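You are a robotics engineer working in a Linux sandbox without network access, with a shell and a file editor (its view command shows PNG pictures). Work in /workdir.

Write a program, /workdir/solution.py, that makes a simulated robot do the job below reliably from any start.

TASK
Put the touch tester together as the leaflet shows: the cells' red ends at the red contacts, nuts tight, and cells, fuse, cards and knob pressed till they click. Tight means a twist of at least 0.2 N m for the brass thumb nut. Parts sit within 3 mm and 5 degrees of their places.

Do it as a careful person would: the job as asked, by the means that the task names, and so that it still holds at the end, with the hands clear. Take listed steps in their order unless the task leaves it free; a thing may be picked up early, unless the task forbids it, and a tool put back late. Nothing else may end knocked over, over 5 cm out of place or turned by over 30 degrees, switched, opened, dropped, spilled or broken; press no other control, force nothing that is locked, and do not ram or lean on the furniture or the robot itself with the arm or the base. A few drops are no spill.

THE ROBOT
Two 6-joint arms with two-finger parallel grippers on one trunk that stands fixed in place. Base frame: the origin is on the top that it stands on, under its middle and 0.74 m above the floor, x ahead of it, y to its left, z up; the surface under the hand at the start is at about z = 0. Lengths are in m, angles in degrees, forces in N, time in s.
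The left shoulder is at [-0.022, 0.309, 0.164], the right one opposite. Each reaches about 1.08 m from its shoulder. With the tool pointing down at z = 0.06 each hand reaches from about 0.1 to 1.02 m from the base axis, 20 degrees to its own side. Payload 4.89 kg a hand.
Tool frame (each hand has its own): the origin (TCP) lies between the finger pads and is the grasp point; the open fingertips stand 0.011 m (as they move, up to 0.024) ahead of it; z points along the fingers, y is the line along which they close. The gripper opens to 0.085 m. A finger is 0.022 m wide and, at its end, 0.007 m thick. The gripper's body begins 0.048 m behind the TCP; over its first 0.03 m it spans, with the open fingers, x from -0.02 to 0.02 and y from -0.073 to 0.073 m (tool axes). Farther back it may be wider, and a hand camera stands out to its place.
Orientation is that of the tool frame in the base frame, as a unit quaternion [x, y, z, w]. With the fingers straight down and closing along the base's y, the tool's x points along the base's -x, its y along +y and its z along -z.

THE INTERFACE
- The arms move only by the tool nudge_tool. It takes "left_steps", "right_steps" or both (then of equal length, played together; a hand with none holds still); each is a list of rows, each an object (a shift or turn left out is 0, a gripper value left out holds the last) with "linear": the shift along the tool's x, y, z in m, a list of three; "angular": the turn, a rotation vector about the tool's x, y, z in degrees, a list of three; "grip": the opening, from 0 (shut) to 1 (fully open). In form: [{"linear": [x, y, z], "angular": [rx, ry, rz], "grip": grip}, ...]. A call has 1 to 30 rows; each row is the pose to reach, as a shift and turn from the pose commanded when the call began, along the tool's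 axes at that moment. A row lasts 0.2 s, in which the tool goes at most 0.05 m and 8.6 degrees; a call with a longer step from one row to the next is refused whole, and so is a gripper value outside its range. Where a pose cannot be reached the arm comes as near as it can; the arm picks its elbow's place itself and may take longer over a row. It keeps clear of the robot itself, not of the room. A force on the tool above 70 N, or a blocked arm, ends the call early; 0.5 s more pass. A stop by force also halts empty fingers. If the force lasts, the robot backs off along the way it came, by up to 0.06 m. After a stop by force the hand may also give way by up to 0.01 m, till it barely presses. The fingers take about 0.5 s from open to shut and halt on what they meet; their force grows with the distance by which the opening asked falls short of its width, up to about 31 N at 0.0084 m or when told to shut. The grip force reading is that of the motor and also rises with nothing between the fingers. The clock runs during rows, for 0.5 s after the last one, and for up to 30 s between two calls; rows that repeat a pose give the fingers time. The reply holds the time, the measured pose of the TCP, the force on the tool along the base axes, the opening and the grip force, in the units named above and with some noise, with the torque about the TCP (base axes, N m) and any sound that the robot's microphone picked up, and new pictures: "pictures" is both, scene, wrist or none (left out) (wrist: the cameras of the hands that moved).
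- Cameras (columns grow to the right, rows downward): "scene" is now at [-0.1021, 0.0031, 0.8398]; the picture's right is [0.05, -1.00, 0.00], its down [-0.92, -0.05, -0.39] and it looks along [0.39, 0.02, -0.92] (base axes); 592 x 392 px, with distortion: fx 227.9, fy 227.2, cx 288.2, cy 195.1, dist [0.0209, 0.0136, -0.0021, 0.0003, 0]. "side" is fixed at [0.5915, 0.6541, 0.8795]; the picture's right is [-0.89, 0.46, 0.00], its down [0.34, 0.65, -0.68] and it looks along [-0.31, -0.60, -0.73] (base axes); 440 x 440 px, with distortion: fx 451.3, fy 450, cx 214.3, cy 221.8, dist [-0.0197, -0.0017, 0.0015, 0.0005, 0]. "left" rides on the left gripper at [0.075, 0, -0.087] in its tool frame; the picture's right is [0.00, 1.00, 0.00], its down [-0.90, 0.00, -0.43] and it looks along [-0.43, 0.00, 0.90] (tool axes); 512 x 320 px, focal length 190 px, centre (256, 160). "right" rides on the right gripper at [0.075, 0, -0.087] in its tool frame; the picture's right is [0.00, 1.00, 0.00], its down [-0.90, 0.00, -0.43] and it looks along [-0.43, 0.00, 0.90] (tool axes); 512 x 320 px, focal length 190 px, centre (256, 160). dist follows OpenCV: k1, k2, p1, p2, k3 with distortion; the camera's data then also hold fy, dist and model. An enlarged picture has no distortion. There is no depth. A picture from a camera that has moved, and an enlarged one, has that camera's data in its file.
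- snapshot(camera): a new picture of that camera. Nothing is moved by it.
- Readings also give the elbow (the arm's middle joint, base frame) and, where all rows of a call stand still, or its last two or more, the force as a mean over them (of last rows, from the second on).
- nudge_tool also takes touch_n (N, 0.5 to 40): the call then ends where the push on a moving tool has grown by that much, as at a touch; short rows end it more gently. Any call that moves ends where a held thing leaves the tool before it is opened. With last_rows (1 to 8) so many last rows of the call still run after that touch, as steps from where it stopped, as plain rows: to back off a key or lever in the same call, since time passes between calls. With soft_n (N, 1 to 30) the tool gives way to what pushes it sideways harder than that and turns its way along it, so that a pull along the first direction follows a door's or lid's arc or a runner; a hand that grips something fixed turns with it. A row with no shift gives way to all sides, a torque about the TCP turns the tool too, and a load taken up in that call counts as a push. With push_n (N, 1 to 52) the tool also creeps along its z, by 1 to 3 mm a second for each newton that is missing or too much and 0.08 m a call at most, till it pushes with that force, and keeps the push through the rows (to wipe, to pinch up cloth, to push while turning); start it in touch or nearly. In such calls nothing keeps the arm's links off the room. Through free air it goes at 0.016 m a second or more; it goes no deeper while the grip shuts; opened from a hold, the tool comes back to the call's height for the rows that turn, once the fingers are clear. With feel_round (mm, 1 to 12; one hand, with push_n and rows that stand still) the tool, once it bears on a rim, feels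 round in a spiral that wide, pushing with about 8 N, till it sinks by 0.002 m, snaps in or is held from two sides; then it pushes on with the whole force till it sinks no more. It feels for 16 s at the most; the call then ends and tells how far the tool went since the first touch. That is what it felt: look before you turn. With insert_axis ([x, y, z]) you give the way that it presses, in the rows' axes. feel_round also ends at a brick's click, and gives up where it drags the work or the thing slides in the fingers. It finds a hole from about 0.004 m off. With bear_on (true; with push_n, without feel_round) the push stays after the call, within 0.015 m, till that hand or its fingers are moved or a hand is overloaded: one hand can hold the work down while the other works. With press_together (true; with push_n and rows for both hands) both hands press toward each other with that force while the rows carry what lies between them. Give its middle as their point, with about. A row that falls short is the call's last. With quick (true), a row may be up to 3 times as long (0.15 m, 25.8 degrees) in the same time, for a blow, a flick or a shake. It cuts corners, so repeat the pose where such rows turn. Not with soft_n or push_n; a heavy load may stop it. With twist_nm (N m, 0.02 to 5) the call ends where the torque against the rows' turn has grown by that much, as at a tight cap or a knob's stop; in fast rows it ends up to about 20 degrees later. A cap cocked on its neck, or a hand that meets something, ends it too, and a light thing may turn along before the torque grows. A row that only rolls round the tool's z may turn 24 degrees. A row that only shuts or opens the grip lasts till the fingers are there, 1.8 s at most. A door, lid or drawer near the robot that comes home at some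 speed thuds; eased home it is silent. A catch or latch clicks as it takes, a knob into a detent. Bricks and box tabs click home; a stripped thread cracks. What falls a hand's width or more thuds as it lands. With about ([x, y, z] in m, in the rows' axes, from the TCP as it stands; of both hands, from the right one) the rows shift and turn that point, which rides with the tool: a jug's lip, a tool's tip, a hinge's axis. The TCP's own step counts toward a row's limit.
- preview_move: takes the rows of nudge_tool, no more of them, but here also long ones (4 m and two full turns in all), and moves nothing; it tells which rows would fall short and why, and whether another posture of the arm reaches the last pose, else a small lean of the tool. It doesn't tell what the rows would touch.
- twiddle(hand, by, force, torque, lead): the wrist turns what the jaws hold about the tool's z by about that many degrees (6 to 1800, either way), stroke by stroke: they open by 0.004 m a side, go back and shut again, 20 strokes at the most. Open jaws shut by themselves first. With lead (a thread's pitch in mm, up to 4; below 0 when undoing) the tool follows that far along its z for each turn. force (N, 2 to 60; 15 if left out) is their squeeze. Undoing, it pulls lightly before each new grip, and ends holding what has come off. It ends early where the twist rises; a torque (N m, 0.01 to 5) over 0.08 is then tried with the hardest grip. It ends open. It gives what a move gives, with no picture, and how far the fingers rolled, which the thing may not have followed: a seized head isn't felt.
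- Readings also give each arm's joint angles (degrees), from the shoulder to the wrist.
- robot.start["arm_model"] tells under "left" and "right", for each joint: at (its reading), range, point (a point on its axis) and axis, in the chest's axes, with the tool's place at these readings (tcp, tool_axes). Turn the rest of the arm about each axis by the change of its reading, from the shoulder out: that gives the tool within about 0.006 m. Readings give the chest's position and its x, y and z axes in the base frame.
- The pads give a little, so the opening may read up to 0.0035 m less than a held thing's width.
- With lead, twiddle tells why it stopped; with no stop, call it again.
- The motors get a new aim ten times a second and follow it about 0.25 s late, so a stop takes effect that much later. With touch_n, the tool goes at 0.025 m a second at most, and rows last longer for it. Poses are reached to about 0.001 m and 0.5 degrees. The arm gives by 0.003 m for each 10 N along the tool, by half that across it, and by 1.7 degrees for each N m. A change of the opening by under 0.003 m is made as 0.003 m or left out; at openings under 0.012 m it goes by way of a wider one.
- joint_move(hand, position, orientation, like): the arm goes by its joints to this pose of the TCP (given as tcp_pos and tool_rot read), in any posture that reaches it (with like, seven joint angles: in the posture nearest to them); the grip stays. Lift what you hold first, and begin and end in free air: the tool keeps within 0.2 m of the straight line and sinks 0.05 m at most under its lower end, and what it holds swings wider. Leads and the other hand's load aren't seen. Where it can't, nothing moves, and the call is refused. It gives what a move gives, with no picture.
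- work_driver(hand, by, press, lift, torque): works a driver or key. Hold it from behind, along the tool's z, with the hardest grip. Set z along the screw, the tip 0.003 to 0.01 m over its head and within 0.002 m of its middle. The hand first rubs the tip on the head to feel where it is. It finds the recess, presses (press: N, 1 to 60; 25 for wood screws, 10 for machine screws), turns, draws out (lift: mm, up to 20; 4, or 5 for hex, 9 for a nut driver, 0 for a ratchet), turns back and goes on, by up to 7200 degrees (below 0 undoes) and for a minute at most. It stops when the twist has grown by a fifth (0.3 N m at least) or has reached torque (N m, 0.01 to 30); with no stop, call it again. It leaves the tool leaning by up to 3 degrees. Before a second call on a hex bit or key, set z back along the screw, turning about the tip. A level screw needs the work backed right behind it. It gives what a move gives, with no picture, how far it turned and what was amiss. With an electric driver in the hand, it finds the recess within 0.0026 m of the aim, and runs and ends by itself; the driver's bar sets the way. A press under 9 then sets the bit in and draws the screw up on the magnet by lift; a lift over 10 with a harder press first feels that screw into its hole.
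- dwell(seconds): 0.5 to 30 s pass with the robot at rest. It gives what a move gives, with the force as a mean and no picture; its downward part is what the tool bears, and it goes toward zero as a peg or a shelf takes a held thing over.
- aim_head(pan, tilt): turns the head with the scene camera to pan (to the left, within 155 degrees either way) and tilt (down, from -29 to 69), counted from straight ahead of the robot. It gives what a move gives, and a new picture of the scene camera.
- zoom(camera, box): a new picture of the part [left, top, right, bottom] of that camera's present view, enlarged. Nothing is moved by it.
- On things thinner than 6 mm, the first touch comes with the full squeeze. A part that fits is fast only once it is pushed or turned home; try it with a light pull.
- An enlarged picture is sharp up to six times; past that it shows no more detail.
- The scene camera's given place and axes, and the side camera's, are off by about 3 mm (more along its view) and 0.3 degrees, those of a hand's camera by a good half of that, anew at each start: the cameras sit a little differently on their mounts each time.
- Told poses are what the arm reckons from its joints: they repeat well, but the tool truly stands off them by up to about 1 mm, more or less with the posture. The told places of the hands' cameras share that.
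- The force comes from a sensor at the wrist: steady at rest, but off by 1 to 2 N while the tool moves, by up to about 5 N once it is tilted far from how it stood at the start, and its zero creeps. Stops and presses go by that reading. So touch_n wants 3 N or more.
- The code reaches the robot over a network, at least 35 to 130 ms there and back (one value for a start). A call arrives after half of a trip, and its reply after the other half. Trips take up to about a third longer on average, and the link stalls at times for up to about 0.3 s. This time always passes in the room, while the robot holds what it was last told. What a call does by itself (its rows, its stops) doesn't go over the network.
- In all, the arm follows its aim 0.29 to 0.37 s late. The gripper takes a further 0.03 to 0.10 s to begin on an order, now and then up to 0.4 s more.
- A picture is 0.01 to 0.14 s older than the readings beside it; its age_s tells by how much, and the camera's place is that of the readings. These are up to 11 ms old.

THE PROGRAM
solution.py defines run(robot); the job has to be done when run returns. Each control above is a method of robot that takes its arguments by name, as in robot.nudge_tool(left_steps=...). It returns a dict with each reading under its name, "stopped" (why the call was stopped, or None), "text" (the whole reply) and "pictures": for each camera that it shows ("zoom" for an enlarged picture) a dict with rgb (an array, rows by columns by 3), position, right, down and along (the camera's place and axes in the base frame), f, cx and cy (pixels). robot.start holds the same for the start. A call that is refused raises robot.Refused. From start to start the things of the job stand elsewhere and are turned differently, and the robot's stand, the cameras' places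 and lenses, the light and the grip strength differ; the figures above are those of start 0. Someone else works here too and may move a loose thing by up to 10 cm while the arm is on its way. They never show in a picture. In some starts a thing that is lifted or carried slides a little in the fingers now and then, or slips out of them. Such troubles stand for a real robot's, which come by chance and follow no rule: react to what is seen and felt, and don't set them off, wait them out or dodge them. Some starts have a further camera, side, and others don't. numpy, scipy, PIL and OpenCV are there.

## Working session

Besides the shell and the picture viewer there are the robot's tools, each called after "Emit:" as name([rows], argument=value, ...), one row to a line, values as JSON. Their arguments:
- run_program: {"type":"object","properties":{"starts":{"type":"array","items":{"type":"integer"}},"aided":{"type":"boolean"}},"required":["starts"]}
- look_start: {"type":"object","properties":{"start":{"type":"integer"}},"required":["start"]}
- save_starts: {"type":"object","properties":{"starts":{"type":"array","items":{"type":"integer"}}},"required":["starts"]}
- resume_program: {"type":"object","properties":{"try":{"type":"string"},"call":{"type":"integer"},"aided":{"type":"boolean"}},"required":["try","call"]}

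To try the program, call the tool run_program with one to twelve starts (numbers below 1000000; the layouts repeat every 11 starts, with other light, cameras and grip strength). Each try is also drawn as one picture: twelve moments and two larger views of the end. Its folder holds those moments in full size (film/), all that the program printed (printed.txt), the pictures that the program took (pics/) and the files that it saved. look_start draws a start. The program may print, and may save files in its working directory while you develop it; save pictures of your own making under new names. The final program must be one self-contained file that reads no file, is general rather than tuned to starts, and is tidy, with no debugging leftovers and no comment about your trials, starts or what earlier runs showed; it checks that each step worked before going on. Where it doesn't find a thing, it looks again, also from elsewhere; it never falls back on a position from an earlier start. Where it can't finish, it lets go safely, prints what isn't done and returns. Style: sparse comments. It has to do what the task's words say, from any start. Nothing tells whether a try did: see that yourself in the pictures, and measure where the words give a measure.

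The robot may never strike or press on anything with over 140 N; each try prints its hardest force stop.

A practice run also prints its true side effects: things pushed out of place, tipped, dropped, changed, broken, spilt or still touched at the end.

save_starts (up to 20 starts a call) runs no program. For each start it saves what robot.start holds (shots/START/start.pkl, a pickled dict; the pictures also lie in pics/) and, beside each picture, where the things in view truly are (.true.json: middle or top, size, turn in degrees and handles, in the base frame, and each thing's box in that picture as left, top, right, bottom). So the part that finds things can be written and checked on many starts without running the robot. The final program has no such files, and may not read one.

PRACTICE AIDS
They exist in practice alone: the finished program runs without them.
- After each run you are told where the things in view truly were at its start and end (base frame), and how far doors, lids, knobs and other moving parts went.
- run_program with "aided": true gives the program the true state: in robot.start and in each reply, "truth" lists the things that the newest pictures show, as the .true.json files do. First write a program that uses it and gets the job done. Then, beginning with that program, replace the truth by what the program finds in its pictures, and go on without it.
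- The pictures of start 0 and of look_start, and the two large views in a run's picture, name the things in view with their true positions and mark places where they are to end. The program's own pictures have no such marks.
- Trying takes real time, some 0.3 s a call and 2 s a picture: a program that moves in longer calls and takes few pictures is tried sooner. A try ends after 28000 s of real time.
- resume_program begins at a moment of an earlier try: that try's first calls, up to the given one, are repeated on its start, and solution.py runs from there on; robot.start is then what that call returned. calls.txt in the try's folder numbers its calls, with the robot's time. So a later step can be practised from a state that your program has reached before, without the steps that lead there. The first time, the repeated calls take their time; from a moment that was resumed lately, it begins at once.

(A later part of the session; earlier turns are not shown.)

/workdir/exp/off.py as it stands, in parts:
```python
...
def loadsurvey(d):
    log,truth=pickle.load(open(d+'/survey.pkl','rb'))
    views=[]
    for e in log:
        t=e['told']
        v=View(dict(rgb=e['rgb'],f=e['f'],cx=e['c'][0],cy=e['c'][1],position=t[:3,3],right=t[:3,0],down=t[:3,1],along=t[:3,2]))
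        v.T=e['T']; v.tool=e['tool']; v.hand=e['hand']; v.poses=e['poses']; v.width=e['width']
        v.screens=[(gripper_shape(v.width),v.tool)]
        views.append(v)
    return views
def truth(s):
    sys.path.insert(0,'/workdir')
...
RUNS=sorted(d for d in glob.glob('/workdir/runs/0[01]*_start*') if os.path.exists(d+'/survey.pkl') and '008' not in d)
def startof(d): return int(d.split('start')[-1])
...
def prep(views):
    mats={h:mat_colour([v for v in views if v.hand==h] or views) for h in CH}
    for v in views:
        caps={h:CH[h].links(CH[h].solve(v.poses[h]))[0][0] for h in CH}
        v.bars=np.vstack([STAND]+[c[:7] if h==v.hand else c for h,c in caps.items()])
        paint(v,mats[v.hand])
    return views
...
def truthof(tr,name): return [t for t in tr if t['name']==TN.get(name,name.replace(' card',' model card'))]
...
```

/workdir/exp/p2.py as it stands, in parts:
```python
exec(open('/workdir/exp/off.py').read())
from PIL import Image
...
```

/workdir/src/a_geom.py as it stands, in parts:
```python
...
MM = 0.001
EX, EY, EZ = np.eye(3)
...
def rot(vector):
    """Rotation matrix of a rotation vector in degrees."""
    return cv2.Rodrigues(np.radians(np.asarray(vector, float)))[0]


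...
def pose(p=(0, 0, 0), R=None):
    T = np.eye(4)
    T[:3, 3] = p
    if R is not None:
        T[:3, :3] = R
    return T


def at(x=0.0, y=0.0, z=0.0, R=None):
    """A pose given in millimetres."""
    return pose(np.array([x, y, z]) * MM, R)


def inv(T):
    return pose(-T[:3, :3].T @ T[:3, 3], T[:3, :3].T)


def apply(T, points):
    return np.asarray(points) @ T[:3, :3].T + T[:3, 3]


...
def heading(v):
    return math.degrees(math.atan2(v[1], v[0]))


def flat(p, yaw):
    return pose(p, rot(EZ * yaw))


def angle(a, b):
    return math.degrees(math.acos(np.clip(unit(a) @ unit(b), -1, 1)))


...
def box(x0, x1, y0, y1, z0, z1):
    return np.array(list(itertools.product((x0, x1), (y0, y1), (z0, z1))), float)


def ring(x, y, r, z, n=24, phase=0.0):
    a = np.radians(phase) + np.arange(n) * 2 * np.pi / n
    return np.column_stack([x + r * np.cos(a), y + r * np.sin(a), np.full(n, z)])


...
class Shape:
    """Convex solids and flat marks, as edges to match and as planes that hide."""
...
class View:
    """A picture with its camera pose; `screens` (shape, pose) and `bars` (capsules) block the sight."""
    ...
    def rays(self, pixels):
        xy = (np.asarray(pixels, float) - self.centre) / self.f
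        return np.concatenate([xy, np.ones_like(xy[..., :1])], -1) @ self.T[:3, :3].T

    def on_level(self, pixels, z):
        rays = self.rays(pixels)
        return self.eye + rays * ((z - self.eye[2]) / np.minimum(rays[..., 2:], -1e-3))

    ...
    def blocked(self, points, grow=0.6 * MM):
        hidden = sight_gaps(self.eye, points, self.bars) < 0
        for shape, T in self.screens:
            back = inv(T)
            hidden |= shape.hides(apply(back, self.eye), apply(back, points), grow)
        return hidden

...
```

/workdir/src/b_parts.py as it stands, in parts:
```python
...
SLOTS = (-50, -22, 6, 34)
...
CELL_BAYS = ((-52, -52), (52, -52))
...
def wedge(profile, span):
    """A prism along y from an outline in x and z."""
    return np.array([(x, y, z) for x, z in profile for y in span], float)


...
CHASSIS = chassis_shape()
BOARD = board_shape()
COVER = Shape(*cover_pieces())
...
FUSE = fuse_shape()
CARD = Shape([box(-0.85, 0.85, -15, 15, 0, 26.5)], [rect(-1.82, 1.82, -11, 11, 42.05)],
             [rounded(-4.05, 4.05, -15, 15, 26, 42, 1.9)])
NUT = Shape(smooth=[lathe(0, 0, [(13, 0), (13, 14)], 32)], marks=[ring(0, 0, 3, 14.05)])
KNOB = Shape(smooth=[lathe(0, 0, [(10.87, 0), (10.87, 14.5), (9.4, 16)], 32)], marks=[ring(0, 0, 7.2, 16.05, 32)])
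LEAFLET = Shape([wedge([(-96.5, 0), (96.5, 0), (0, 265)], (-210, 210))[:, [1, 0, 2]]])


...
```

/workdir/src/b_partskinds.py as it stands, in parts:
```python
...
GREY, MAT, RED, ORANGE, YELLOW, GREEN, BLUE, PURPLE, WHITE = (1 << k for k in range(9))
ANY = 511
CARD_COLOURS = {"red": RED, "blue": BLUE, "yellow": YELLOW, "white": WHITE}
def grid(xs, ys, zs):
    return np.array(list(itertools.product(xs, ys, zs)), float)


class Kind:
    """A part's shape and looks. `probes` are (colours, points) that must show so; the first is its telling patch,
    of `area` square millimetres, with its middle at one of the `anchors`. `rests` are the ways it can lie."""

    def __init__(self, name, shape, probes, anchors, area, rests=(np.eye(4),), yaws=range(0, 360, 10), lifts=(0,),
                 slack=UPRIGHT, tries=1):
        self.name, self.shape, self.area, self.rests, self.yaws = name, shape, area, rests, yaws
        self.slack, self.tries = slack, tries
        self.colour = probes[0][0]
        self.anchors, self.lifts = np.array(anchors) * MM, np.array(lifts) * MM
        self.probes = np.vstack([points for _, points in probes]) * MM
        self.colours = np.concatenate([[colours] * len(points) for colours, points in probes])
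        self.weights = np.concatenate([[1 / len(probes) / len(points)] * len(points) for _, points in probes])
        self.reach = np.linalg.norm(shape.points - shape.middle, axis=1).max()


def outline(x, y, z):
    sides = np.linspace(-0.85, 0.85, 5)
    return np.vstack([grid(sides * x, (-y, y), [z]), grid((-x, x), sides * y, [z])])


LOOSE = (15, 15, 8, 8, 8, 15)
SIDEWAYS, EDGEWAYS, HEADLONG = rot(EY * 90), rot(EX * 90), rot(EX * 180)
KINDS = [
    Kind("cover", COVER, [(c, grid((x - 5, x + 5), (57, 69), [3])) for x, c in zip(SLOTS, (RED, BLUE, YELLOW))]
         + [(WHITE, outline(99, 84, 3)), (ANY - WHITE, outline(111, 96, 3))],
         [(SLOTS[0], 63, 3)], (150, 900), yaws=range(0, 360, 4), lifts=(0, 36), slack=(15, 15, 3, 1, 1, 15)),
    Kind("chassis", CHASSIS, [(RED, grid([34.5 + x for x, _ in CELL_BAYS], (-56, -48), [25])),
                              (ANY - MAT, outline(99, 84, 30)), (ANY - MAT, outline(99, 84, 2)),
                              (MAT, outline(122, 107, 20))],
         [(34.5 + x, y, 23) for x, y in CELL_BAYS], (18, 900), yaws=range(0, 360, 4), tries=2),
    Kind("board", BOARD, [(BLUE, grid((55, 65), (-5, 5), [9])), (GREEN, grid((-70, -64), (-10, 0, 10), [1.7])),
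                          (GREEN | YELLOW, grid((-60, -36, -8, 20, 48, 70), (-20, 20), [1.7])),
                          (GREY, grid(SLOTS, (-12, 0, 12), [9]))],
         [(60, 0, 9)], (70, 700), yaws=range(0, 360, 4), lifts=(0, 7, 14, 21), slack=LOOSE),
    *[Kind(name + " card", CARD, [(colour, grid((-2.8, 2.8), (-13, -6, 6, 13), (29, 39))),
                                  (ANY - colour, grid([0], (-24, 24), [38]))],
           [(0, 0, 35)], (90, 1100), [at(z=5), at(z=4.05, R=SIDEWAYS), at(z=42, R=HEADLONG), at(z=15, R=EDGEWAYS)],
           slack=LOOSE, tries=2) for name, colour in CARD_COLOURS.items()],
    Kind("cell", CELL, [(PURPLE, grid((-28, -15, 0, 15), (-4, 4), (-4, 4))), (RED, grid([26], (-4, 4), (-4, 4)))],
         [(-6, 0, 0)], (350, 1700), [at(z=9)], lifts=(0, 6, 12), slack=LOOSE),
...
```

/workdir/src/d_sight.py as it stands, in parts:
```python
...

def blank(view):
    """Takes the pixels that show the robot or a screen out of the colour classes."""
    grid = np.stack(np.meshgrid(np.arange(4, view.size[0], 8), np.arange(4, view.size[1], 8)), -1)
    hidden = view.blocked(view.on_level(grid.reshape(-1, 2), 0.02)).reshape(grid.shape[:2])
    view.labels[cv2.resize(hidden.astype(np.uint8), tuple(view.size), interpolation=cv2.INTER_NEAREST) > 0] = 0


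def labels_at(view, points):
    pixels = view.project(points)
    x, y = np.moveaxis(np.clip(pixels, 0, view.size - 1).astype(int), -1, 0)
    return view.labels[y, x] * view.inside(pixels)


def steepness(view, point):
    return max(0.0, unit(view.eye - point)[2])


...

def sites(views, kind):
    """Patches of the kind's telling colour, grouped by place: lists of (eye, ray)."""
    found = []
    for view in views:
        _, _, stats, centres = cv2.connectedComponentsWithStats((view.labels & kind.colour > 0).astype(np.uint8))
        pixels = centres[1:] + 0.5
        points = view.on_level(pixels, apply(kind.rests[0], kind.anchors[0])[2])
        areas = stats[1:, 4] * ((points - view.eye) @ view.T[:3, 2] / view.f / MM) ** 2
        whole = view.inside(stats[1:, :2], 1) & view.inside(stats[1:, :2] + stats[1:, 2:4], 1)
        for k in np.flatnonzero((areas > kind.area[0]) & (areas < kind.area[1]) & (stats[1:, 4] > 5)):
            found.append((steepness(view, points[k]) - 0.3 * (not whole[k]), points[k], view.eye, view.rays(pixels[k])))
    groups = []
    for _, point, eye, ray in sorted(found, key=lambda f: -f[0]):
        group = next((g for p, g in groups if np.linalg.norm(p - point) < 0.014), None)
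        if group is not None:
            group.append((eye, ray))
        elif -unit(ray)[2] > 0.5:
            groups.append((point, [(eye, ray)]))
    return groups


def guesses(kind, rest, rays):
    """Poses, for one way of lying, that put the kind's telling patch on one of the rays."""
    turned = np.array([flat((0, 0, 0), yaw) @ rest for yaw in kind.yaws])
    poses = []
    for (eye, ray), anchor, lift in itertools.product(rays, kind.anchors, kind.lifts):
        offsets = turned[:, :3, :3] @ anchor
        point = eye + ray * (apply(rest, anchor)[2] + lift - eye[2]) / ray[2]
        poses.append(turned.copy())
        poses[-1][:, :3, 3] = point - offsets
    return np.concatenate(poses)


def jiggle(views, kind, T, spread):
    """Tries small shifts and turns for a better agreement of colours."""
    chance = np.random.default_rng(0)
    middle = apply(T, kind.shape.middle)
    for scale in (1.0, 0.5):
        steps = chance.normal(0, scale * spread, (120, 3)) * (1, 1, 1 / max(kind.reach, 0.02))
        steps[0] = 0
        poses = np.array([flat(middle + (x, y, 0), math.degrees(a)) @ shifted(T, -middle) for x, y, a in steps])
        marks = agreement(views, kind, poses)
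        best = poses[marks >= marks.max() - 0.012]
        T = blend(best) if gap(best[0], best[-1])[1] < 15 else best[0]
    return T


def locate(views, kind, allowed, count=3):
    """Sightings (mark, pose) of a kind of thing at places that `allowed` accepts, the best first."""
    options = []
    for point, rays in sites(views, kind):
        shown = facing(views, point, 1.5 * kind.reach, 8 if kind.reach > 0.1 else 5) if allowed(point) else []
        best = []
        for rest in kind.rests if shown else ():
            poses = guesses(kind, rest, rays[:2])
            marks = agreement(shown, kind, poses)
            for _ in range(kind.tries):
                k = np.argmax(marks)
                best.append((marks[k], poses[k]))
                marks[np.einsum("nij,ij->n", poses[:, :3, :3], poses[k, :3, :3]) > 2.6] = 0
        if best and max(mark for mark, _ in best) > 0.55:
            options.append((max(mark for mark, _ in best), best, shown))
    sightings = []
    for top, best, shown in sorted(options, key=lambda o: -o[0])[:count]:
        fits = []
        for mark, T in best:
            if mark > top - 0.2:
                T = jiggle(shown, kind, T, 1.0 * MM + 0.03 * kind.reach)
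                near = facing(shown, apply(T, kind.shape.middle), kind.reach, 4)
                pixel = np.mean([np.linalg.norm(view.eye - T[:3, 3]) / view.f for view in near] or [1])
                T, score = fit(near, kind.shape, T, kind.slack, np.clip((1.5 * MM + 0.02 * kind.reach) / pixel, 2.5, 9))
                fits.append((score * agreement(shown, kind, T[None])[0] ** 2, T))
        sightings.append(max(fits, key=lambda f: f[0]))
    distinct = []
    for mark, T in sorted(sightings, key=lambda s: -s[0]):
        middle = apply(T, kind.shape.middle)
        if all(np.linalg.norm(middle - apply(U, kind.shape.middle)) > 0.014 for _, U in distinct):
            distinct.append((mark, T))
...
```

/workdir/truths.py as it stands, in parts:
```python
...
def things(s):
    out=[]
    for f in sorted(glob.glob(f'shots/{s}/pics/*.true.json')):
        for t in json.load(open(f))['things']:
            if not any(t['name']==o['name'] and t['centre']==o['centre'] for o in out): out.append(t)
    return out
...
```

View /workdir/v/m.png

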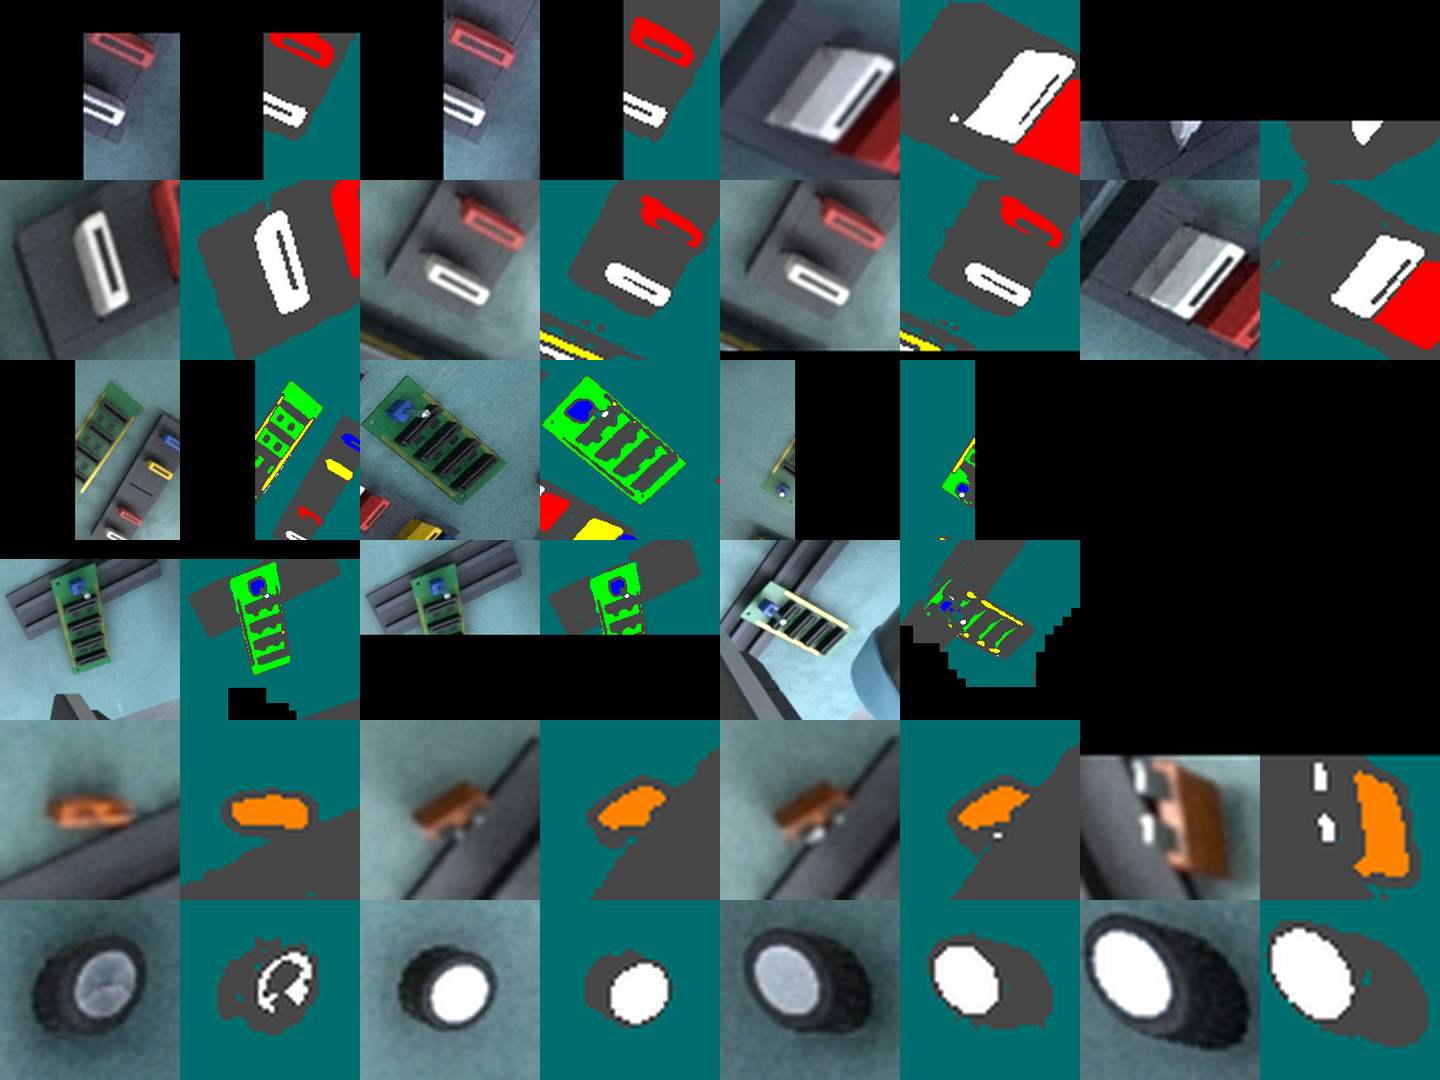

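```bash
cd /workdir && python - <<'EOF'
s=open('src/b_partskinds.py').read()
a=s.index('class Kind:'); 
s=s[:a]+'''class Kind:
    """A part's shape and looks. `patches` are (colours, possible middles, least and greatest area) of what gives it
    away, `probes` are (colours, points) that must show so, and `rests` are the ways it can lie."""

    def __init__(self, name, shape, patches, probes, rests=(np.eye(4),), yaws=range(0, 360, 10), lifts=(0, 7, 14),
                 slack=(15, 15, 8, 8, 8, 15), tries=1):
        self.name, self.shape, self.rests, self.yaws, self.slack, self.tries = name, shape, rests, yaws, slack, tries
        self.patches = [(colours, np.array(middles) * MM, area) for colours, middles, area in patches]
        self.lifts = np.array(lifts) * MM
        self.probes = np.vstack([points for _, points in probes]) * MM
        self.colours = np.concatenate([[colours] * len(points) for colours, points in probes])
        self.weights = np.concatenate([[1 / len(probes) / len(points)] * len(points) for _, points in probes])
        self.reach = np.linalg.norm(shape.points - shape.middle, axis=1).max()
        corners = shape.points[ConvexHull(shape.points).vertices]
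        self.hull = np.unique(corners[np.argmax(corners @ grid(*[(-1, 0.01, 1)] * 3).T, axis=0)], axis=0)


def outline(x, y, z):
    sides = np.linspace(-0.85, 0.85, 5)
    return np.vstack([grid(sides * x, (-y, y), [z]), grid((-x, x), sides * y, [z])])


def leaning(height, half, degrees):
    return [at(z=height + half * abs(math.sin(math.radians(a))), R=rot(EY * a)) for a in degrees]


SIDEWAYS, EDGEWAYS, HEADLONG = rot(EY * 90), rot(EX * 90), rot(EX * 180)
KINDS = {kind.name: kind for kind in [
    Kind("cover", COVER, [(RED, [(SLOTS[0], 63, 3)], (150, 900)), (BLUE, [(SLOTS[1], 63, 3)], (150, 900))],
         [(colour, grid((x - 5, x + 5), (57, 69), [3])) for x, colour in zip(SLOTS, (RED, BLUE, YELLOW))]
         + [(WHITE, outline(99, 84, 3)), (ANY - WHITE, outline(111, 96, 3))],
         yaws=range(0, 360, 4), lifts=(0, 18, 36), slack=(15, 15, 8, 4, 4, 15)),
    Kind("chassis", CHASSIS, [(RED, [(34.5 + x, y, 23) for x, y in CELL_BAYS], (18, 900))],
         [(RED, grid([34.5 + x for x, _ in CELL_BAYS], (-56, -48), [25])), (ANY - MAT, outline(99, 84, 30)),
          (ANY - MAT, outline(99, 84, 2)), (MAT, outline(122, 107, 20))],
         yaws=range(0, 360, 4), lifts=[0], slack=(15, 15, 1, 0.2, 0.2, 15), tries=2),
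    Kind("board", BOARD, [(BLUE, [(60, 0, 9)], (70, 700))],
         [(BLUE, grid((55, 65), (-5, 5), [9])), (GREEN, grid((-70, -64), (-10, 0, 10), [1.7])),
          (GREEN | YELLOW, grid((-60, -36, -8, 20, 48, 70), (-20, 20), [1.7])), (GREY, grid(SLOTS, (-12, 0, 12), [9]))],
         leaning(0, 75, (0, -8, 8)), range(0, 360, 4)),
    *[Kind(name + " card", CARD, [(colour, [(0, 0, 36)], (90, 1100))],
           [(colour, grid((-2.8, 2.8), (-13, -6, 6, 13), (31, 40))), (ANY - colour, grid([0], (-24, 24), [38]))],
           [at(z=5), at(z=4.05, R=SIDEWAYS), at(z=42, R=HEADLONG), at(z=15, R=EDGEWAYS)], tries=2)
      for name, colour in CARD_COLOURS.items()],
    Kind("cell", CELL, [(PURPLE, [(-6, 0, 0)], (350, 1700))],
         [(PURPLE, grid((-28, -15, 0, 15), (-4, 4), (-4, 4))), (RED, grid([26], (-4, 4), (-4, 4)))],
         leaning(9, 32, (0, -10, 10))),
    Kind("nut", NUT, [(YELLOW, [(0, 0, 11)], (250, 1100))],
         [(YELLOW, ring(0, 0, 9, 12, 8)), (ANY - YELLOW, ring(0, 0, 21, 8, 8))], yaws=[0], slack=(15, 15, 6, 5, 5, 0)),
    Kind("knob", KNOB, [(WHITE, [(0, 0, 16)], (60, 330)), (ANY - MAT, [(0, 0, 8)], (330, 1000))],
         [(WHITE, ring(0, 0, 3.5, 16, 6)), (GREY, ring(0, 0, 9.3, 15, 8)), (GREY, ring(0, 0, 9.3, 14, 8, 22)),
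          (MAT, ring(0, 0, 21, 8, 8))], yaws=[0], slack=(15, 15, 6, 5, 5, 0)),
    Kind("fuse", FUSE, [(ORANGE, [(0, 0, 13.7)], (45, 420))],
         [(ORANGE, grid([0], (-7.5, -3, 3, 7.5), (10, 17.5))), (GREY | WHITE, grid([0], (-4.7, 4.7), [4])),
          (ANY - ORANGE, grid((-16, 16), (-16, 16), (-2, 30)))],
         [at(z=2.3, R=SIDEWAYS), at(z=19.85, R=HEADLONG), at(z=9.5, R=EDGEWAYS), at(z=10, R=rot(EY * 115)),
          at(z=0, R=rot(EY * 65))], slack=(15, 15, 8, 15, 15, 15), tries=2)]}
'''
open('src/b_partskinds.py','w').write(s)

s=open('src/d_sight.py').read()
a=s.index('def sites('); b=s.index('def jiggle(')
s=s[:a]+'''def sites(views, kind):
    """Places where one of the kind's telling patches shows, each with its sights: (eye, ray, possible middles)."""
    found = []
    for view, (colours, middles, area) in itertools.product(views, kind.patches):
        _, _, stats, centres = cv2.connectedComponentsWithStats((view.labels & colours > 0).astype(np.uint8))
        stats, pixels = stats[1:], centres[1:] + 0.5
        points = view.on_level(pixels, apply(kind.rests[0], middles[0])[2])
        areas = stats[:, 4] * ((points - view.eye) @ view.T[:3, 2] / view.f / MM) ** 2
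        whole = view.inside(stats[:, :2], 1) & view.inside(stats[:, :2] + stats[:, 2:4], 1)
        for k in np.flatnonzero((areas > area[0]) & (areas < area[1]) & (stats[:, 4] > 5)):
            worth = steepness(view, points[k]) - 0.3 * (not whole[k])
            found.append((worth, points[k], (view.eye, view.rays(pixels[k]), middles)))
    groups = []
    for worth, point, sight in sorted(found, key=lambda f: -f[0]):
        group = next((g for p, g in groups if np.linalg.norm(p - point) < 0.014), None)
        if group is not None:
            group.append(sight)
        elif worth > 0.35:
            groups.append((point, [sight]))
    return groups


def guesses(kind, rest, sights):
    """Poses, for one way of lying, that put a telling patch where it is seen."""
    turned = np.array([flat((0, 0, 0), yaw) @ rest for yaw in kind.yaws])
    poses = []
    for eye, ray, middles in sights:
        for middle, lift in itertools.product(middles, kind.lifts):
            point = eye + ray * (apply(rest, middle)[2] + lift - eye[2]) / ray[2]
            poses.append(turned.copy())
            poses[-1][:, :3, 3] = point - turned[:, :3, :3] @ middle
    return np.concatenate(poses)


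'''+s[b:]
s=s.replace("for point, rays in sites(views, kind):","for point, sights in sites(views, kind):").replace("guesses(kind, rest, rays[:2])","guesses(kind, rest, sights[:2])")
s=s.replace("1.5 * kind.reach, 8 if kind.reach > 0.1 else 5)","1.5 * kind.reach, 4)").replace("kind.reach, 4)\n                pixel","kind.reach, 3)\n                pixel")
s=s.replace('''def blank(view):''','''def blank(view):''')
s+='''

# ---------------------------------------------------------------- the room

class Thing:
    def __init__(self, kind, T):
        self.kind, self.T = kind, T

    @property
    def middle(self):
        return apply(self.T, self.kind.shape.middle)

    def distance(self, points):
        gaps = np.linalg.norm(points - self.middle, axis=1) - self.kind.reach
        near = gaps < 0.08
        if near.any():
            gaps[near] = np.maximum(gaps[near], self.kind.shape.distance(apply(inv(self.T), points[near])))
        return gaps


class Room:
    """The bench as far as it is known: walls, cartons, leaflet, parts, and the low rests that are not mat."""
    CELL, CORNER, COUNT = 0.003, np.array([-0.15, -0.9]), (300, 600)
    RESTS = "rests"

    def __init__(self):
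        self.things = []
        self.wall, self.cartons, self.leaflet = -0.69, 0.47, None
        self.mat = np.zeros(self.COUNT, bool)
        self.bare = np.zeros(self.COUNT, np.float32)
        self.spots = np.pad(np.stack(np.indices(self.COUNT), -1) * self.CELL + self.CORNER, ((0, 0), (0, 0), (0, 1)))

    def read(self, chart, points):
        cells = np.rint((np.asarray(points)[..., :2] - self.CORNER) / self.CELL).astype(int)
        return chart[tuple(np.moveaxis(np.clip(cells, 0, np.array(self.COUNT) - 1), -1, 0))]

    def distance(self, points, skip=()):
        x, y, z = points.T
        gaps = [z, y - self.wall, self.cartons + 0.2 - x, np.maximum(self.cartons - 0.008 - x, z - 0.108)]
        if self.leaflet is None:
            gaps.append(np.maximum(0.38 - x, z - 0.27))
        else:
            gaps.append(LEAFLET.distance(apply(inv(self.leaflet), points)) - 0.002)
        if self.RESTS not in skip:
            gaps.append(self.from_rests(points))
        return np.min(gaps + [thing.distance(points) for thing in self.things if thing not in skip], axis=0)

    def from_rests(self, points):
        return np.maximum(self.read(self.bare, points), points[:, 2] - 0.017)

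    def chart(self, views):
        """Notes where the pictures show the mat."""
        for view in views:
            steep = view.eye[2] > 0.5 * np.linalg.norm(self.spots - view.eye, axis=-1)
            seen = np.zeros(self.COUNT, np.uint8)
            seen[steep] = labels_at(view, self.spots[steep]) == MAT
            self.mat |= cv2.morphologyEx(seen, cv2.MORPH_OPEN, np.ones((2, 2))) > 0
        self.measure()

    def clear(self, thing):
        """What hid the mat under a loose thing was the thing itself."""
        corners = (apply(thing.T, thing.kind.shape.points)[:, :2] - self.CORNER) / self.CELL
        under = np.zeros(self.COUNT, np.uint8)
        cv2.fillConvexPoly(under, cv2.convexHull(np.rint(corners[:, ::-1]).astype(np.int32)), 1)
        self.mat |= cv2.dilate(under, np.ones((5, 5))) > 0
        self.measure()

    def measure(self):
        solid = cv2.morphologyEx((~self.mat).astype(np.uint8), cv2.MORPH_OPEN, np.ones((5, 5)))
        inside, outside = (cv2.distanceTransform(a, cv2.DIST_L2, 5) for a in (solid, 1 - solid))
        self.bare = (outside - inside) * self.CELL

    def outline(self):
        """Finds the side wall, the leaflet and the row of cartons from the edges of the mat."""
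        xs, ys = self.spots[:, 0, 0], self.spots[0, :, 1]
        share = self.mat[(xs > 0.15) & (xs < 0.45)].mean(0)
        self.wall = min(-0.69, ys[np.argmax(share > 0.45)] - 0.21)
        along = np.linspace(-200, 200, 11)
        inner = np.vstack([grid(along, (-90, -70, -30), [0]), grid((-204, 204), (-85, -70, -55), [0])]) * MM
        outer = np.vstack([grid(along, [-103], [0]), grid((-217, 217), (-95, -85, -75), [0])]) * MM
        middles = grid(np.arange(0.45, 0.68, 0.005), np.arange(-0.35, 0.35, 0.005), [0])
        best = 0.0
        for yaw in np.arange(-120, -60, 1.5):
            hidden, shown = (self.read(self.mat, middles[:, None] + apply(flat((0, 0, 0), yaw), points)).mean(1)
                             for points in (inner, outer))
            marks = shown * (1 - hidden)
            if marks.max() > max(best, 0.55):
                best, self.leaflet = marks.max(), flat(middles[marks >= marks.max() - 0.01].mean(0), yaw)
        if self.leaflet is not None:
            beside = (np.abs(ys - self.leaflet[1, 3]) > 0.25) & (share > 0.45)
            share = self.mat[:, beside].mean(1)
            self.cartons = xs[np.argmax((xs > 0.44) & (share < 0.55))]

    def open(self, point):
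        """Whether a loose part could lie at a point."""
        behind = self.leaflet is not None and LEAFLET.distance(apply(inv(self.leaflet), point[None]))[0] < 0
        return not behind and -0.12 < point[0] < self.cartons and self.read(self.bare, point) > -0.11 \\
            and point[1] > self.wall + 0.19
'''
open('src/d_sight.py','w').write(s)

s=open('exp/off.py').read()
s=s.replace('''    return views
def truth''','''    if len(views)>12:
        out=[]
        for k in range(0,len(views),4):
            a,b,c,d=views[k:k+4]
            rgb=np.vstack([np.hstack([a.rgb,b.rgb]),np.hstack([c.rgb,d.rgb])[80:]]); t=a.told
            v=View(dict(rgb=rgb,f=a.f,cx=a.centre[0],cy=a.centre[1],position=t[:3,3],right=t[:3,0],down=t[:3,1],along=t[:3,2]))
            for n in 'T tool hand poses width screens'.split(): setattr(v,n,getattr(a,n))
            out.append(v)
        views=out
    return views
def truth''')
open('exp/off.py','w').write(s)
EOF
cat > exp/p1.py <<'EOF'
exec(open('/workdir/exp/off.py').read())
for d in RUNS[int(sys.argv[1]):int(sys.argv[2])]:
    t0=time.time(); views=prep(loadsurvey(d)); tr=truth(startof(d))
    room=Room(); room.chart(views); room.outline()
    lt=[t for t in tr if 'leaflet' in t['name']]; ct=[t['centre'][0] for t in tr if 'carton' in t['name']]
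    print(d[-11:],'prep',round(time.time()-t0,1),'wall',round(room.wall,3),'cartons',round(room.cartons,3),min(ct)-0.0825,room.leaflet[:2,3].round(3),heading(room.leaflet[:3,0]),[(t['centre'],t['yaw']) for t in lt])
    for v in views: v.screens.append((LEAFLET,room.leaflet)); blank(v)
    line=[]
    for name,kind in KINDS.items():
        t0=time.time()
        res=locate(views,kind,lambda p:room.open(p) and all(t.distance(p[None])[0]>(0.012 if t.kind.reach>0.05 else 0.002) for t in room.things),4)
        out=[]
        for k,(m,T) in enumerate(res):
            c=apply(T,kind.shape.middle); ts=truthof(tr,name)
            e=min([np.linalg.norm(c-t['centre'])*1000 for t in ts] or [999])
            t=min(ts,key=lambda t:np.linalg.norm(c-t['centre'])) if ts else dict(yaw=0,tilt=0)
            out.append(f"{m:.2f}({e:.0f}"+(f",t{angle(T[:3,2],EZ):.0f}/{t['tilt']})" if e<30 and name in('board','fuse') else ')'))
            if k<(2 if name in('cell','nut') else 1): room.things.append(Thing(kind,T))
        line.append(f'{name[:3]} '+' '.join(out))
    print('   ',' | '.join(line))
EOF
python exp/p1.py 0 5 > /tmp/a.txt & python exp/p1.py 5 12 > /tmp/b.txt; wait; cat /tmp/a.txt /tmp/b.txt
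```

```text
/009_start5 prep 1.7 wall -0.987 cartons 0.543 0.5345 [ 0.538 -0.142] -88.5 [([0.531, -0.146, 0.133], -88.0)]
    cov 0.81(1) | cha 0.57(1) 0.06(301) 0.03(272) | boa 0.46(1,t3/0) | red 0.59(3) 0.28(397) 0.20(405) 0.15(378) | blu 0.52(1) 0.35(464) 0.28(486) | yel 0.67(2) 0.28(605) 0.18(616) | whi 0.40(685) 0.37(561) 0.26(428) 0.24(161) | cel 0.72(4) 0.63(3) | nut 0.55(1) 0.51(1) | kno 0.36(2) 0.08(424) 0.07(397) 0.04(1033) | fus 0.65(2,t91/90) 0.33(858)
/010_start0 prep 1.6 wall -0.888 cartons 0.555 0.5345 [ 0.588 -0.027] -81.0 [([0.583, -0.031, 0.133], -81.0)]
    cov 0.82(1) | cha 0.50(2) 0.05(155) 0.04(243) | boa 0.26(2,t2/0) | red 0.53(2) 0.34(452) 0.25(479) | blu 0.54(2) 0.36(521) 0.30(547) | yel 0.65(4) 0.21(658) 0.18(651) | whi 0.51(678) 0.46(558) 0.43(614) 0.41(9) | cel 0.64(5) 0.62(7) | nut 0.65(1) 0.63(1) | kno 0.53(2) 0.13(595) 0.09(656) 0.02(1151) | fus 0.40(3,t62/180)
/010_start1 prep 1.5 wall -0.837 cartons 0.486 0.48449999999999993 [0.515 0.015] -103.5 [([0.514, 0.012, 0.133], -104.0)]
    cov 0.91(2) | cha 0.51(3) 0.06(119) 0.04(227) | boa 0.32(3,t8/8) | red 0.63(3) 0.30(472) 0.17(500) 0.15(486) | blu 0.67(3) 0.36(566) 0.32(552) | yel 0.73(2) 0.16(764) 0.16(664) 0.14(676) | whi 0.62(3) 0.52(675) 0.43(814) 0.33(547) | cel 0.71(2) 0.66(2) | nut 0.49(3) 0.43(2) 0.21(668) | kno 0.43(2) 0.14(514) 0.09(739) 0.08(228) | fus 0.71(3,t88/90) 0.45(658) 0.37(551) 0.27(576)
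010_start10 prep 1.7 wall -0.987 cartons 0.546 0.5385 [ 0.56  -0.155] -79.5 [([0.553, -0.156, 0.133], -79.0)]
    cov 0.77(4) | cha 0.53(2) 0.04(437) | boa 0.33(4,t1/5) | red 0.59(1) 0.35(492) | blu 0.69(2) 0.36(587) | yel 0.63(2) 0.22(762) | whi 0.65(1) 0.46(802) 0.41(678) 0.26(556) | cel 0.78(2) 0.71(3) | nut 0.46(4) 0.44(2) | kno 0.57(2) 0.04(322) | fus 0.70(4,t62/90) 0.35(701)
010_start14 prep 1.4 wall -0.837 cartons 0.555 0.5345 [ 0.58  -0.005] -90.0 [([0.574, -0.006, 0.133], -89.0)]
    cov 0.80(2) | cha 0.58(1) 0.05(261) 0.04(248) | boa 0.42(1,t2/0) | red 0.65(2) 0.28(541) 0.26(542) 0.19(201) | blu 0.65(2) 0.22(628) 0.16(238) | yel 0.68(2) 0.33(592) 0.28(520) | whi 0.60(3) 0.53(679) 0.44(559) 0.25(439) | cel 0.71(2) 0.68(5) | nut 0.49(1) 0.36(8) 0.19(529) | kno 0.56(1) 0.12(516) 0.07(320) 0.02(716) | fus 0.86(3,t90/90)
/010_start2 prep 1.7 wall -0.789 cartons 0.552 0.5285 [0.563 0.033] -94.5 [([0.559, 0.029, 0.133], -94.0)]
    cov 0.86(2) | cha 0.59(2) 0.05(254) 0.05(233) | boa 0.29(2,t5/9) | red 0.66(3) 0.34(532) 0.22(537) | blu 0.65(2) 0.32(634) 0.29(620) | yel 0.68(3) 0.31(590) 0.24(689) 0.19(767) | whi 0.41(671) 0.40(534) 0.37(770) 0.37(628) | cel 0.67(3) 0.62(2) | nut 0.65(4) 0.51(4) 0.22(681) | kno 0.61(2) 0.04(755) 0.03(911) 0.00(466) | fus 0.86(2,t87/90)
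/010_start4 prep 1.5 wall -0.888 cartons 0.549 0.5345 [ 0.595 -0.062] -85.5 [([0.592, -0.062, 0.133], -84.0)]
    cov 0.80(3) | cha 0.59(3) 0.05(146) 0.04(263) | boa 0.42(4,t7/8) | red 0.59(3) 0.37(414) | blu 0.69(2) 0.40(507) | yel 0.60(1) 0.48(477) 0.19(717) 0.19(699) | whi 0.59(7) 0.50(682) 0.45(561) 0.20(415) | cel 0.69(3) 0.54(0) | nut 0.52(2) 0.42(3) 0.16(710) | kno 0.49(3) 0.10(556) 0.04(1112) 0.04(1044) | fus 0.90(4,t90/90)
/010_start6 prep 1.6 wall -0.885 cartons 0.543 0.5345 [ 0.595 -0.047] -87.0 [([0.588, -0.051, 0.133], -87.0)]
    cov 0.83(3) | cha 0.44(2) 0.08(287) 0.04(324) | boa 0.43(2,t9/10) | red 0.53(0) 0.32(440) 0.24(424) | blu 0.58(2) 0.38(533) 0.31(562) | yel 0.64(1) 0.24(634) 0.23(512) 0.22(628) | whi 0.51(677) 0.49(560) 0.45(1) 0.22(610) | cel 0.81(1) 0.63(1) | nut 0.59(4) 0.54(3) | kno 0.31(3) 0.10(662) | fus 0.62(3,t89/90)
/010_start8 prep 1.9 wall -0.789 cartons 0.552 0.5345 [0.565 0.043] -79.5 [([0.56, 0.04, 0.133], -78.0)]
    cov 0.86(2) | cha 0.64(2) 0.06(178) 0.04(221) | boa 0.38(2,t3/2) | red 0.79(2) 0.32(457) | blu 0.69(2) 0.36(524) 0.35(550) | yel 0.83(2) 0.36(476) 0.27(577) 0.27(558) | whi 0.78(2) 0.47(553) 0.47(688) 0.43(836) | cel 0.76(2) 0.69(2) | nut 0.69(2) 0.54(3) 0.21(567) | kno 0.64(2) 0.05(499) 0.01(933) | fus 0.91(2,t89/90)
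```

```bash
cd /workdir && python - <<'EOF'
s=open('src/b_partskinds.py').read()
s=s.replace('''[(colour, [(0, 0, 36)], (90, 1100))],
           [(colour, grid((-2.8, 2.8), (-13, -6, 6, 13), (31, 40))), (ANY - colour, grid([0], (-24, 24), [38]))],''','''[(colour, [(0, 0, 35), (0, 0, 41)], (90, 1100))],
           [(colour, grid((-2.9, 2.9), (-13, -6, 6, 13), (39, 41))), (colour, grid([0], (-12, 0, 12), (29, 35))),
            (ANY - colour, grid([0], (-24, 24), [38]))],''')
open('src/b_partskinds.py','w').write(s)
s=open('src/d_sight.py').read()
s=s.replace("(share < 0.55))]","(share < 0.72))] - 0.003")
s=s.replace('''    def open(self, point):
        """Whether a loose part could lie at a point."""
        behind = self.leaflet is not None and LEAFLET.distance(apply(inv(self.leaflet), point[None]))[0] < 0
        return not behind and -0.12 < point[0] < self.cartons and self.read(self.bare, point) > -0.11 \\
            and point[1] > self.wall + 0.19
''','''    def backdrop(self):
        """Screens for the printed things at the back, whose pictures must not be taken for parts."""
        if self.leaflet is None:
            return []
        return [(CARTONS, pose(EX * self.cartons)), (LEAFLET_SCREEN, self.leaflet)]

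    def open(self, point, skip=()):
        """Whether a loose part could lie at a point."""
        taken = any(thing.distance(point[None])[0] < 0.002 for thing in self.things if thing not in skip)
        return not taken and point[0] < self.cartons and self.read(self.bare, point) > -0.11
''')
s=s.replace("hidden = view.blocked(view.on_level(grid.reshape(-1, 2), 0.02)).reshape(grid.shape[:2])","hidden = view.blocked(view.on_level(pixels.reshape(-1, 2), 0.01)).reshape(pixels.shape[:2])").replace("    grid = np.stack(np.meshgrid(","    pixels = np.stack(np.meshgrid(")
open('src/d_sight.py','w').write(s)
s=open('src/b_parts.py').read()
s=s.replace('''LEAFLET = Shape([wedge([(-96.5, 0), (96.5, 0), (0, 265)], (-210, 210))[:, [1, 0, 2]]])
''','''LEAFLET = Shape(hiding=[wedge([(-96.5, 0), (96.5, 0), (0, 265)], (-210, 210))[:, [1, 0, 2]]])
LEAFLET_SCREEN = Shape(hiding=[wedge([(-101, 0), (101, 0), (-10, 275), (10, 275)], (-218, 218))[:, [1, 0, 2]]])
CARTONS = Shape(hiding=[box(-6, 400, -1000, 1000, 0, 110)])
''')
open('src/b_parts.py','w').write(s)
s=open('exp/p1.py').read()
s=s.replace("v.screens.append((LEAFLET,room.leaflet))","v.screens+=room.backdrop()").replace("lambda p:room.open(p) and all(t.distance(p[None])[0]>(0.012 if t.kind.reach>0.05 else 0.002) for t in room.things)","room.open")
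open('exp/p1.py','w').write(s)
EOF
python exp/p1.py 0 5 > /tmp/a.txt & python exp/p1.py 5 12 > /tmp/b.txt; wait; cat /tmp/a.txt /tmp/b.txt | cut -c1-330
```

```text
/009_start5 prep 2.0 wall -0.987 cartons 0.525 0.5345 [ 0.538 -0.142] -88.5 [([0.531, -0.146, 0.133], -88.0)]
    cov 0.81(1) | cha 0.57(1) 0.05(297) 0.03(272) | boa 0.46(1,t3/0) | red 0.68(2) 0.24(391) 0.18(405) | blu 0.44(1) 0.33(465) 0.24(475) | yel 0.61(2) 0.24(605) 0.13(612) | whi 0.58(1) 0.27(166) 0.15(266) 0.02(707) | cel 0.72(4) 0.63(3) | nut 0.55(1) 0.51(1) 0.44(204) | kno 0.36(2) 0.04(1033) 0.02(1053) 0.02(604) | fus 0.65(2,t9
/010_start0 prep 1.8 wall -0.888 cartons 0.522 0.5345 [ 0.588 -0.027] -81.0 [([0.583, -0.031, 0.133], -81.0)]
    cov 0.82(1) | cha 0.50(2) 0.05(155) 0.04(243) | boa 0.26(2,t2/0) | red 0.53(2) 0.29(451) 0.20(467) 0.16(451) | blu 0.43(2) 0.35(518) 0.30(547) | yel 0.55(2) 0.22(670) 0.18(651) | whi 0.54(3) 0.19(357) 0.18(505) 0.01(591) | cel 0.64(5) 0.62(7) | nut 0.65(1) 0.63(1) 0.28(175) 0.06(636) | kno 0.53(2) 0.13(595) 0.09(656) 0.02(11
/010_start1 prep 1.6 wall -0.837 cartons 0.471 0.48449999999999993 [0.515 0.015] -103.5 [([0.514, 0.012, 0.133], -104.0)]
    cov 0.91(2) | cha 0.51(3) 0.06(119) 0.04(227) | boa 0.32(3,t8/8) | red 0.60(3) 0.17(489) 0.11(296) | blu 0.67(3) 0.35(552) | yel 0.73(2) 0.41(494) 0.18(761) 0.16(667) | whi 0.50(3) 0.10(464) 0.07(497) 0.03(577) | cel 0.71(2) 0.66(2) | nut 0.49(3) 0.43(2) 0.39(175) 0.13(670) | kno 0.43(2) 0.09(739) 0.08(473) 0.03(1068) | fus 
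010_start10 prep 1.5 wall -0.987 cartons 0.525 0.5385 [ 0.56  -0.155] -79.5 [([0.553, -0.156, 0.133], -79.0)]
    cov 0.77(4) | cha 0.53(2) 0.03(261) | boa 0.33(4,t1/5) | red 0.44(1) 0.26(497) 0.22(505) 0.19(517) | blu 0.61(2) 0.28(588) 0.20(568) | yel 0.50(3) 0.33(505) 0.31(530) 0.17(770) | whi 0.62(1) 0.20(389) 0.16(367) 0.02(559) | cel 0.78(2) 0.71(3) | nut 0.46(4) 0.44(2) 0.38(208) | kno 0.57(2) 0.08(549) 0.06(305) 0.03(1170) | fus 
010_start14 prep 1.4 wall -0.837 cartons 0.522 0.5345 [ 0.58  -0.005] -90.0 [([0.574, -0.006, 0.133], -89.0)]
    cov 0.80(2) | cha 0.58(1) 0.04(248) 0.04(260) | boa 0.42(1,t2/0) | red 0.65(2) 0.25(545) 0.13(192) | blu 0.57(2) 0.30(634) 0.16(230) | yel 0.66(2) 0.29(511) 0.27(592) 0.23(725) | whi 0.62(3) 0.23(440) 0.19(379) 0.16(617) | cel 0.71(2) 0.68(5) | nut 0.49(1) 0.36(8) 0.34(183) 0.19(529) | kno 0.56(1) 0.15(442) 0.12(516) 0.02(71
/010_start2 prep 2.0 wall -0.789 cartons 0.522 0.5285 [0.563 0.033] -94.5 [([0.559, 0.029, 0.133], -94.0)]
    cov 0.86(2) | cha 0.59(2) 0.05(254) 0.05(233) | boa 0.29(2,t5/9) | red 0.67(3) 0.18(537) | blu 0.71(3) 0.24(633) 0.19(615) 0.15(303) | yel 0.71(3) 0.38(590) 0.22(688) 0.15(766) | whi 0.59(2) 0.16(481) 0.11(526) 0.11(102) | cel 0.67(3) 0.62(2) | nut 0.65(4) 0.51(4) 0.33(111) 0.22(681) | kno 0.61(2) 0.04(755) 0.03(911) 0.03(10
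/010_start4 prep 1.9 wall -0.888 cartons 0.519 0.5345 [ 0.595 -0.062] -85.5 [([0.592, -0.062, 0.133], -84.0)]
    cov 0.80(3) | cha 0.59(3) 0.05(146) 0.04(263) | boa 0.42(4,t7/8) | red 0.57(3) 0.21(414) 0.21(166) | blu 0.36(507) | yel 0.60(2) 0.41(477) 0.41(476) 0.15(716) | whi 0.69(3) 0.20(410) 0.14(386) 0.04(614) | cel 0.69(3) 0.54(0) | nut 0.52(2) 0.42(3) 0.35(236) 0.16(710) | kno 0.49(3) 0.10(556) 0.04(1112) 0.02(1149) | fus 0.90(4,
/010_start6 prep 1.7 wall -0.885 cartons 0.525 0.5345 [ 0.595 -0.047] -87.0 [([0.588, -0.051, 0.133], -87.0)]
    cov 0.83(3) | cha 0.44(2) 0.08(287) 0.04(324) | boa 0.43(2,t9/10) | red 0.52(1) 0.30(440) 0.22(424) | blu 0.60(2) 0.29(562) 0.27(536) 0.21(550) | yel 0.73(1) 0.26(628) 0.23(512) | whi 0.58(2) 0.18(371) 0.15(493) 0.13(918) | cel 0.81(1) 0.63(1) | nut 0.59(4) 0.54(3) 0.36(106) | kno 0.31(3) 0.16(589) 0.10(662) 0.06(487) | fus 
/010_start8 prep 1.6 wall -0.789 cartons 0.522 0.5345 [0.565 0.043] -79.5 [([0.56, 0.04, 0.133], -78.0)]
    cov 0.86(2) | cha 0.64(2) 0.06(178) 0.04(221) | boa 0.38(2,t3/2) | red 0.77(2) 0.29(456) 0.11(182) | blu 0.71(2) 0.28(523) 0.18(552) | yel 0.82(2) 0.40(477) 0.25(579) | whi 0.66(2) 0.30(191) 0.12(515) 0.07(489) | cel 0.76(2) 0.69(2) | nut 0.69(2) 0.54(3) 0.38(285) 0.21(567) | kno 0.64(2) 0.01(1118) 0.01(933) | fus 0.91(2,t89
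```

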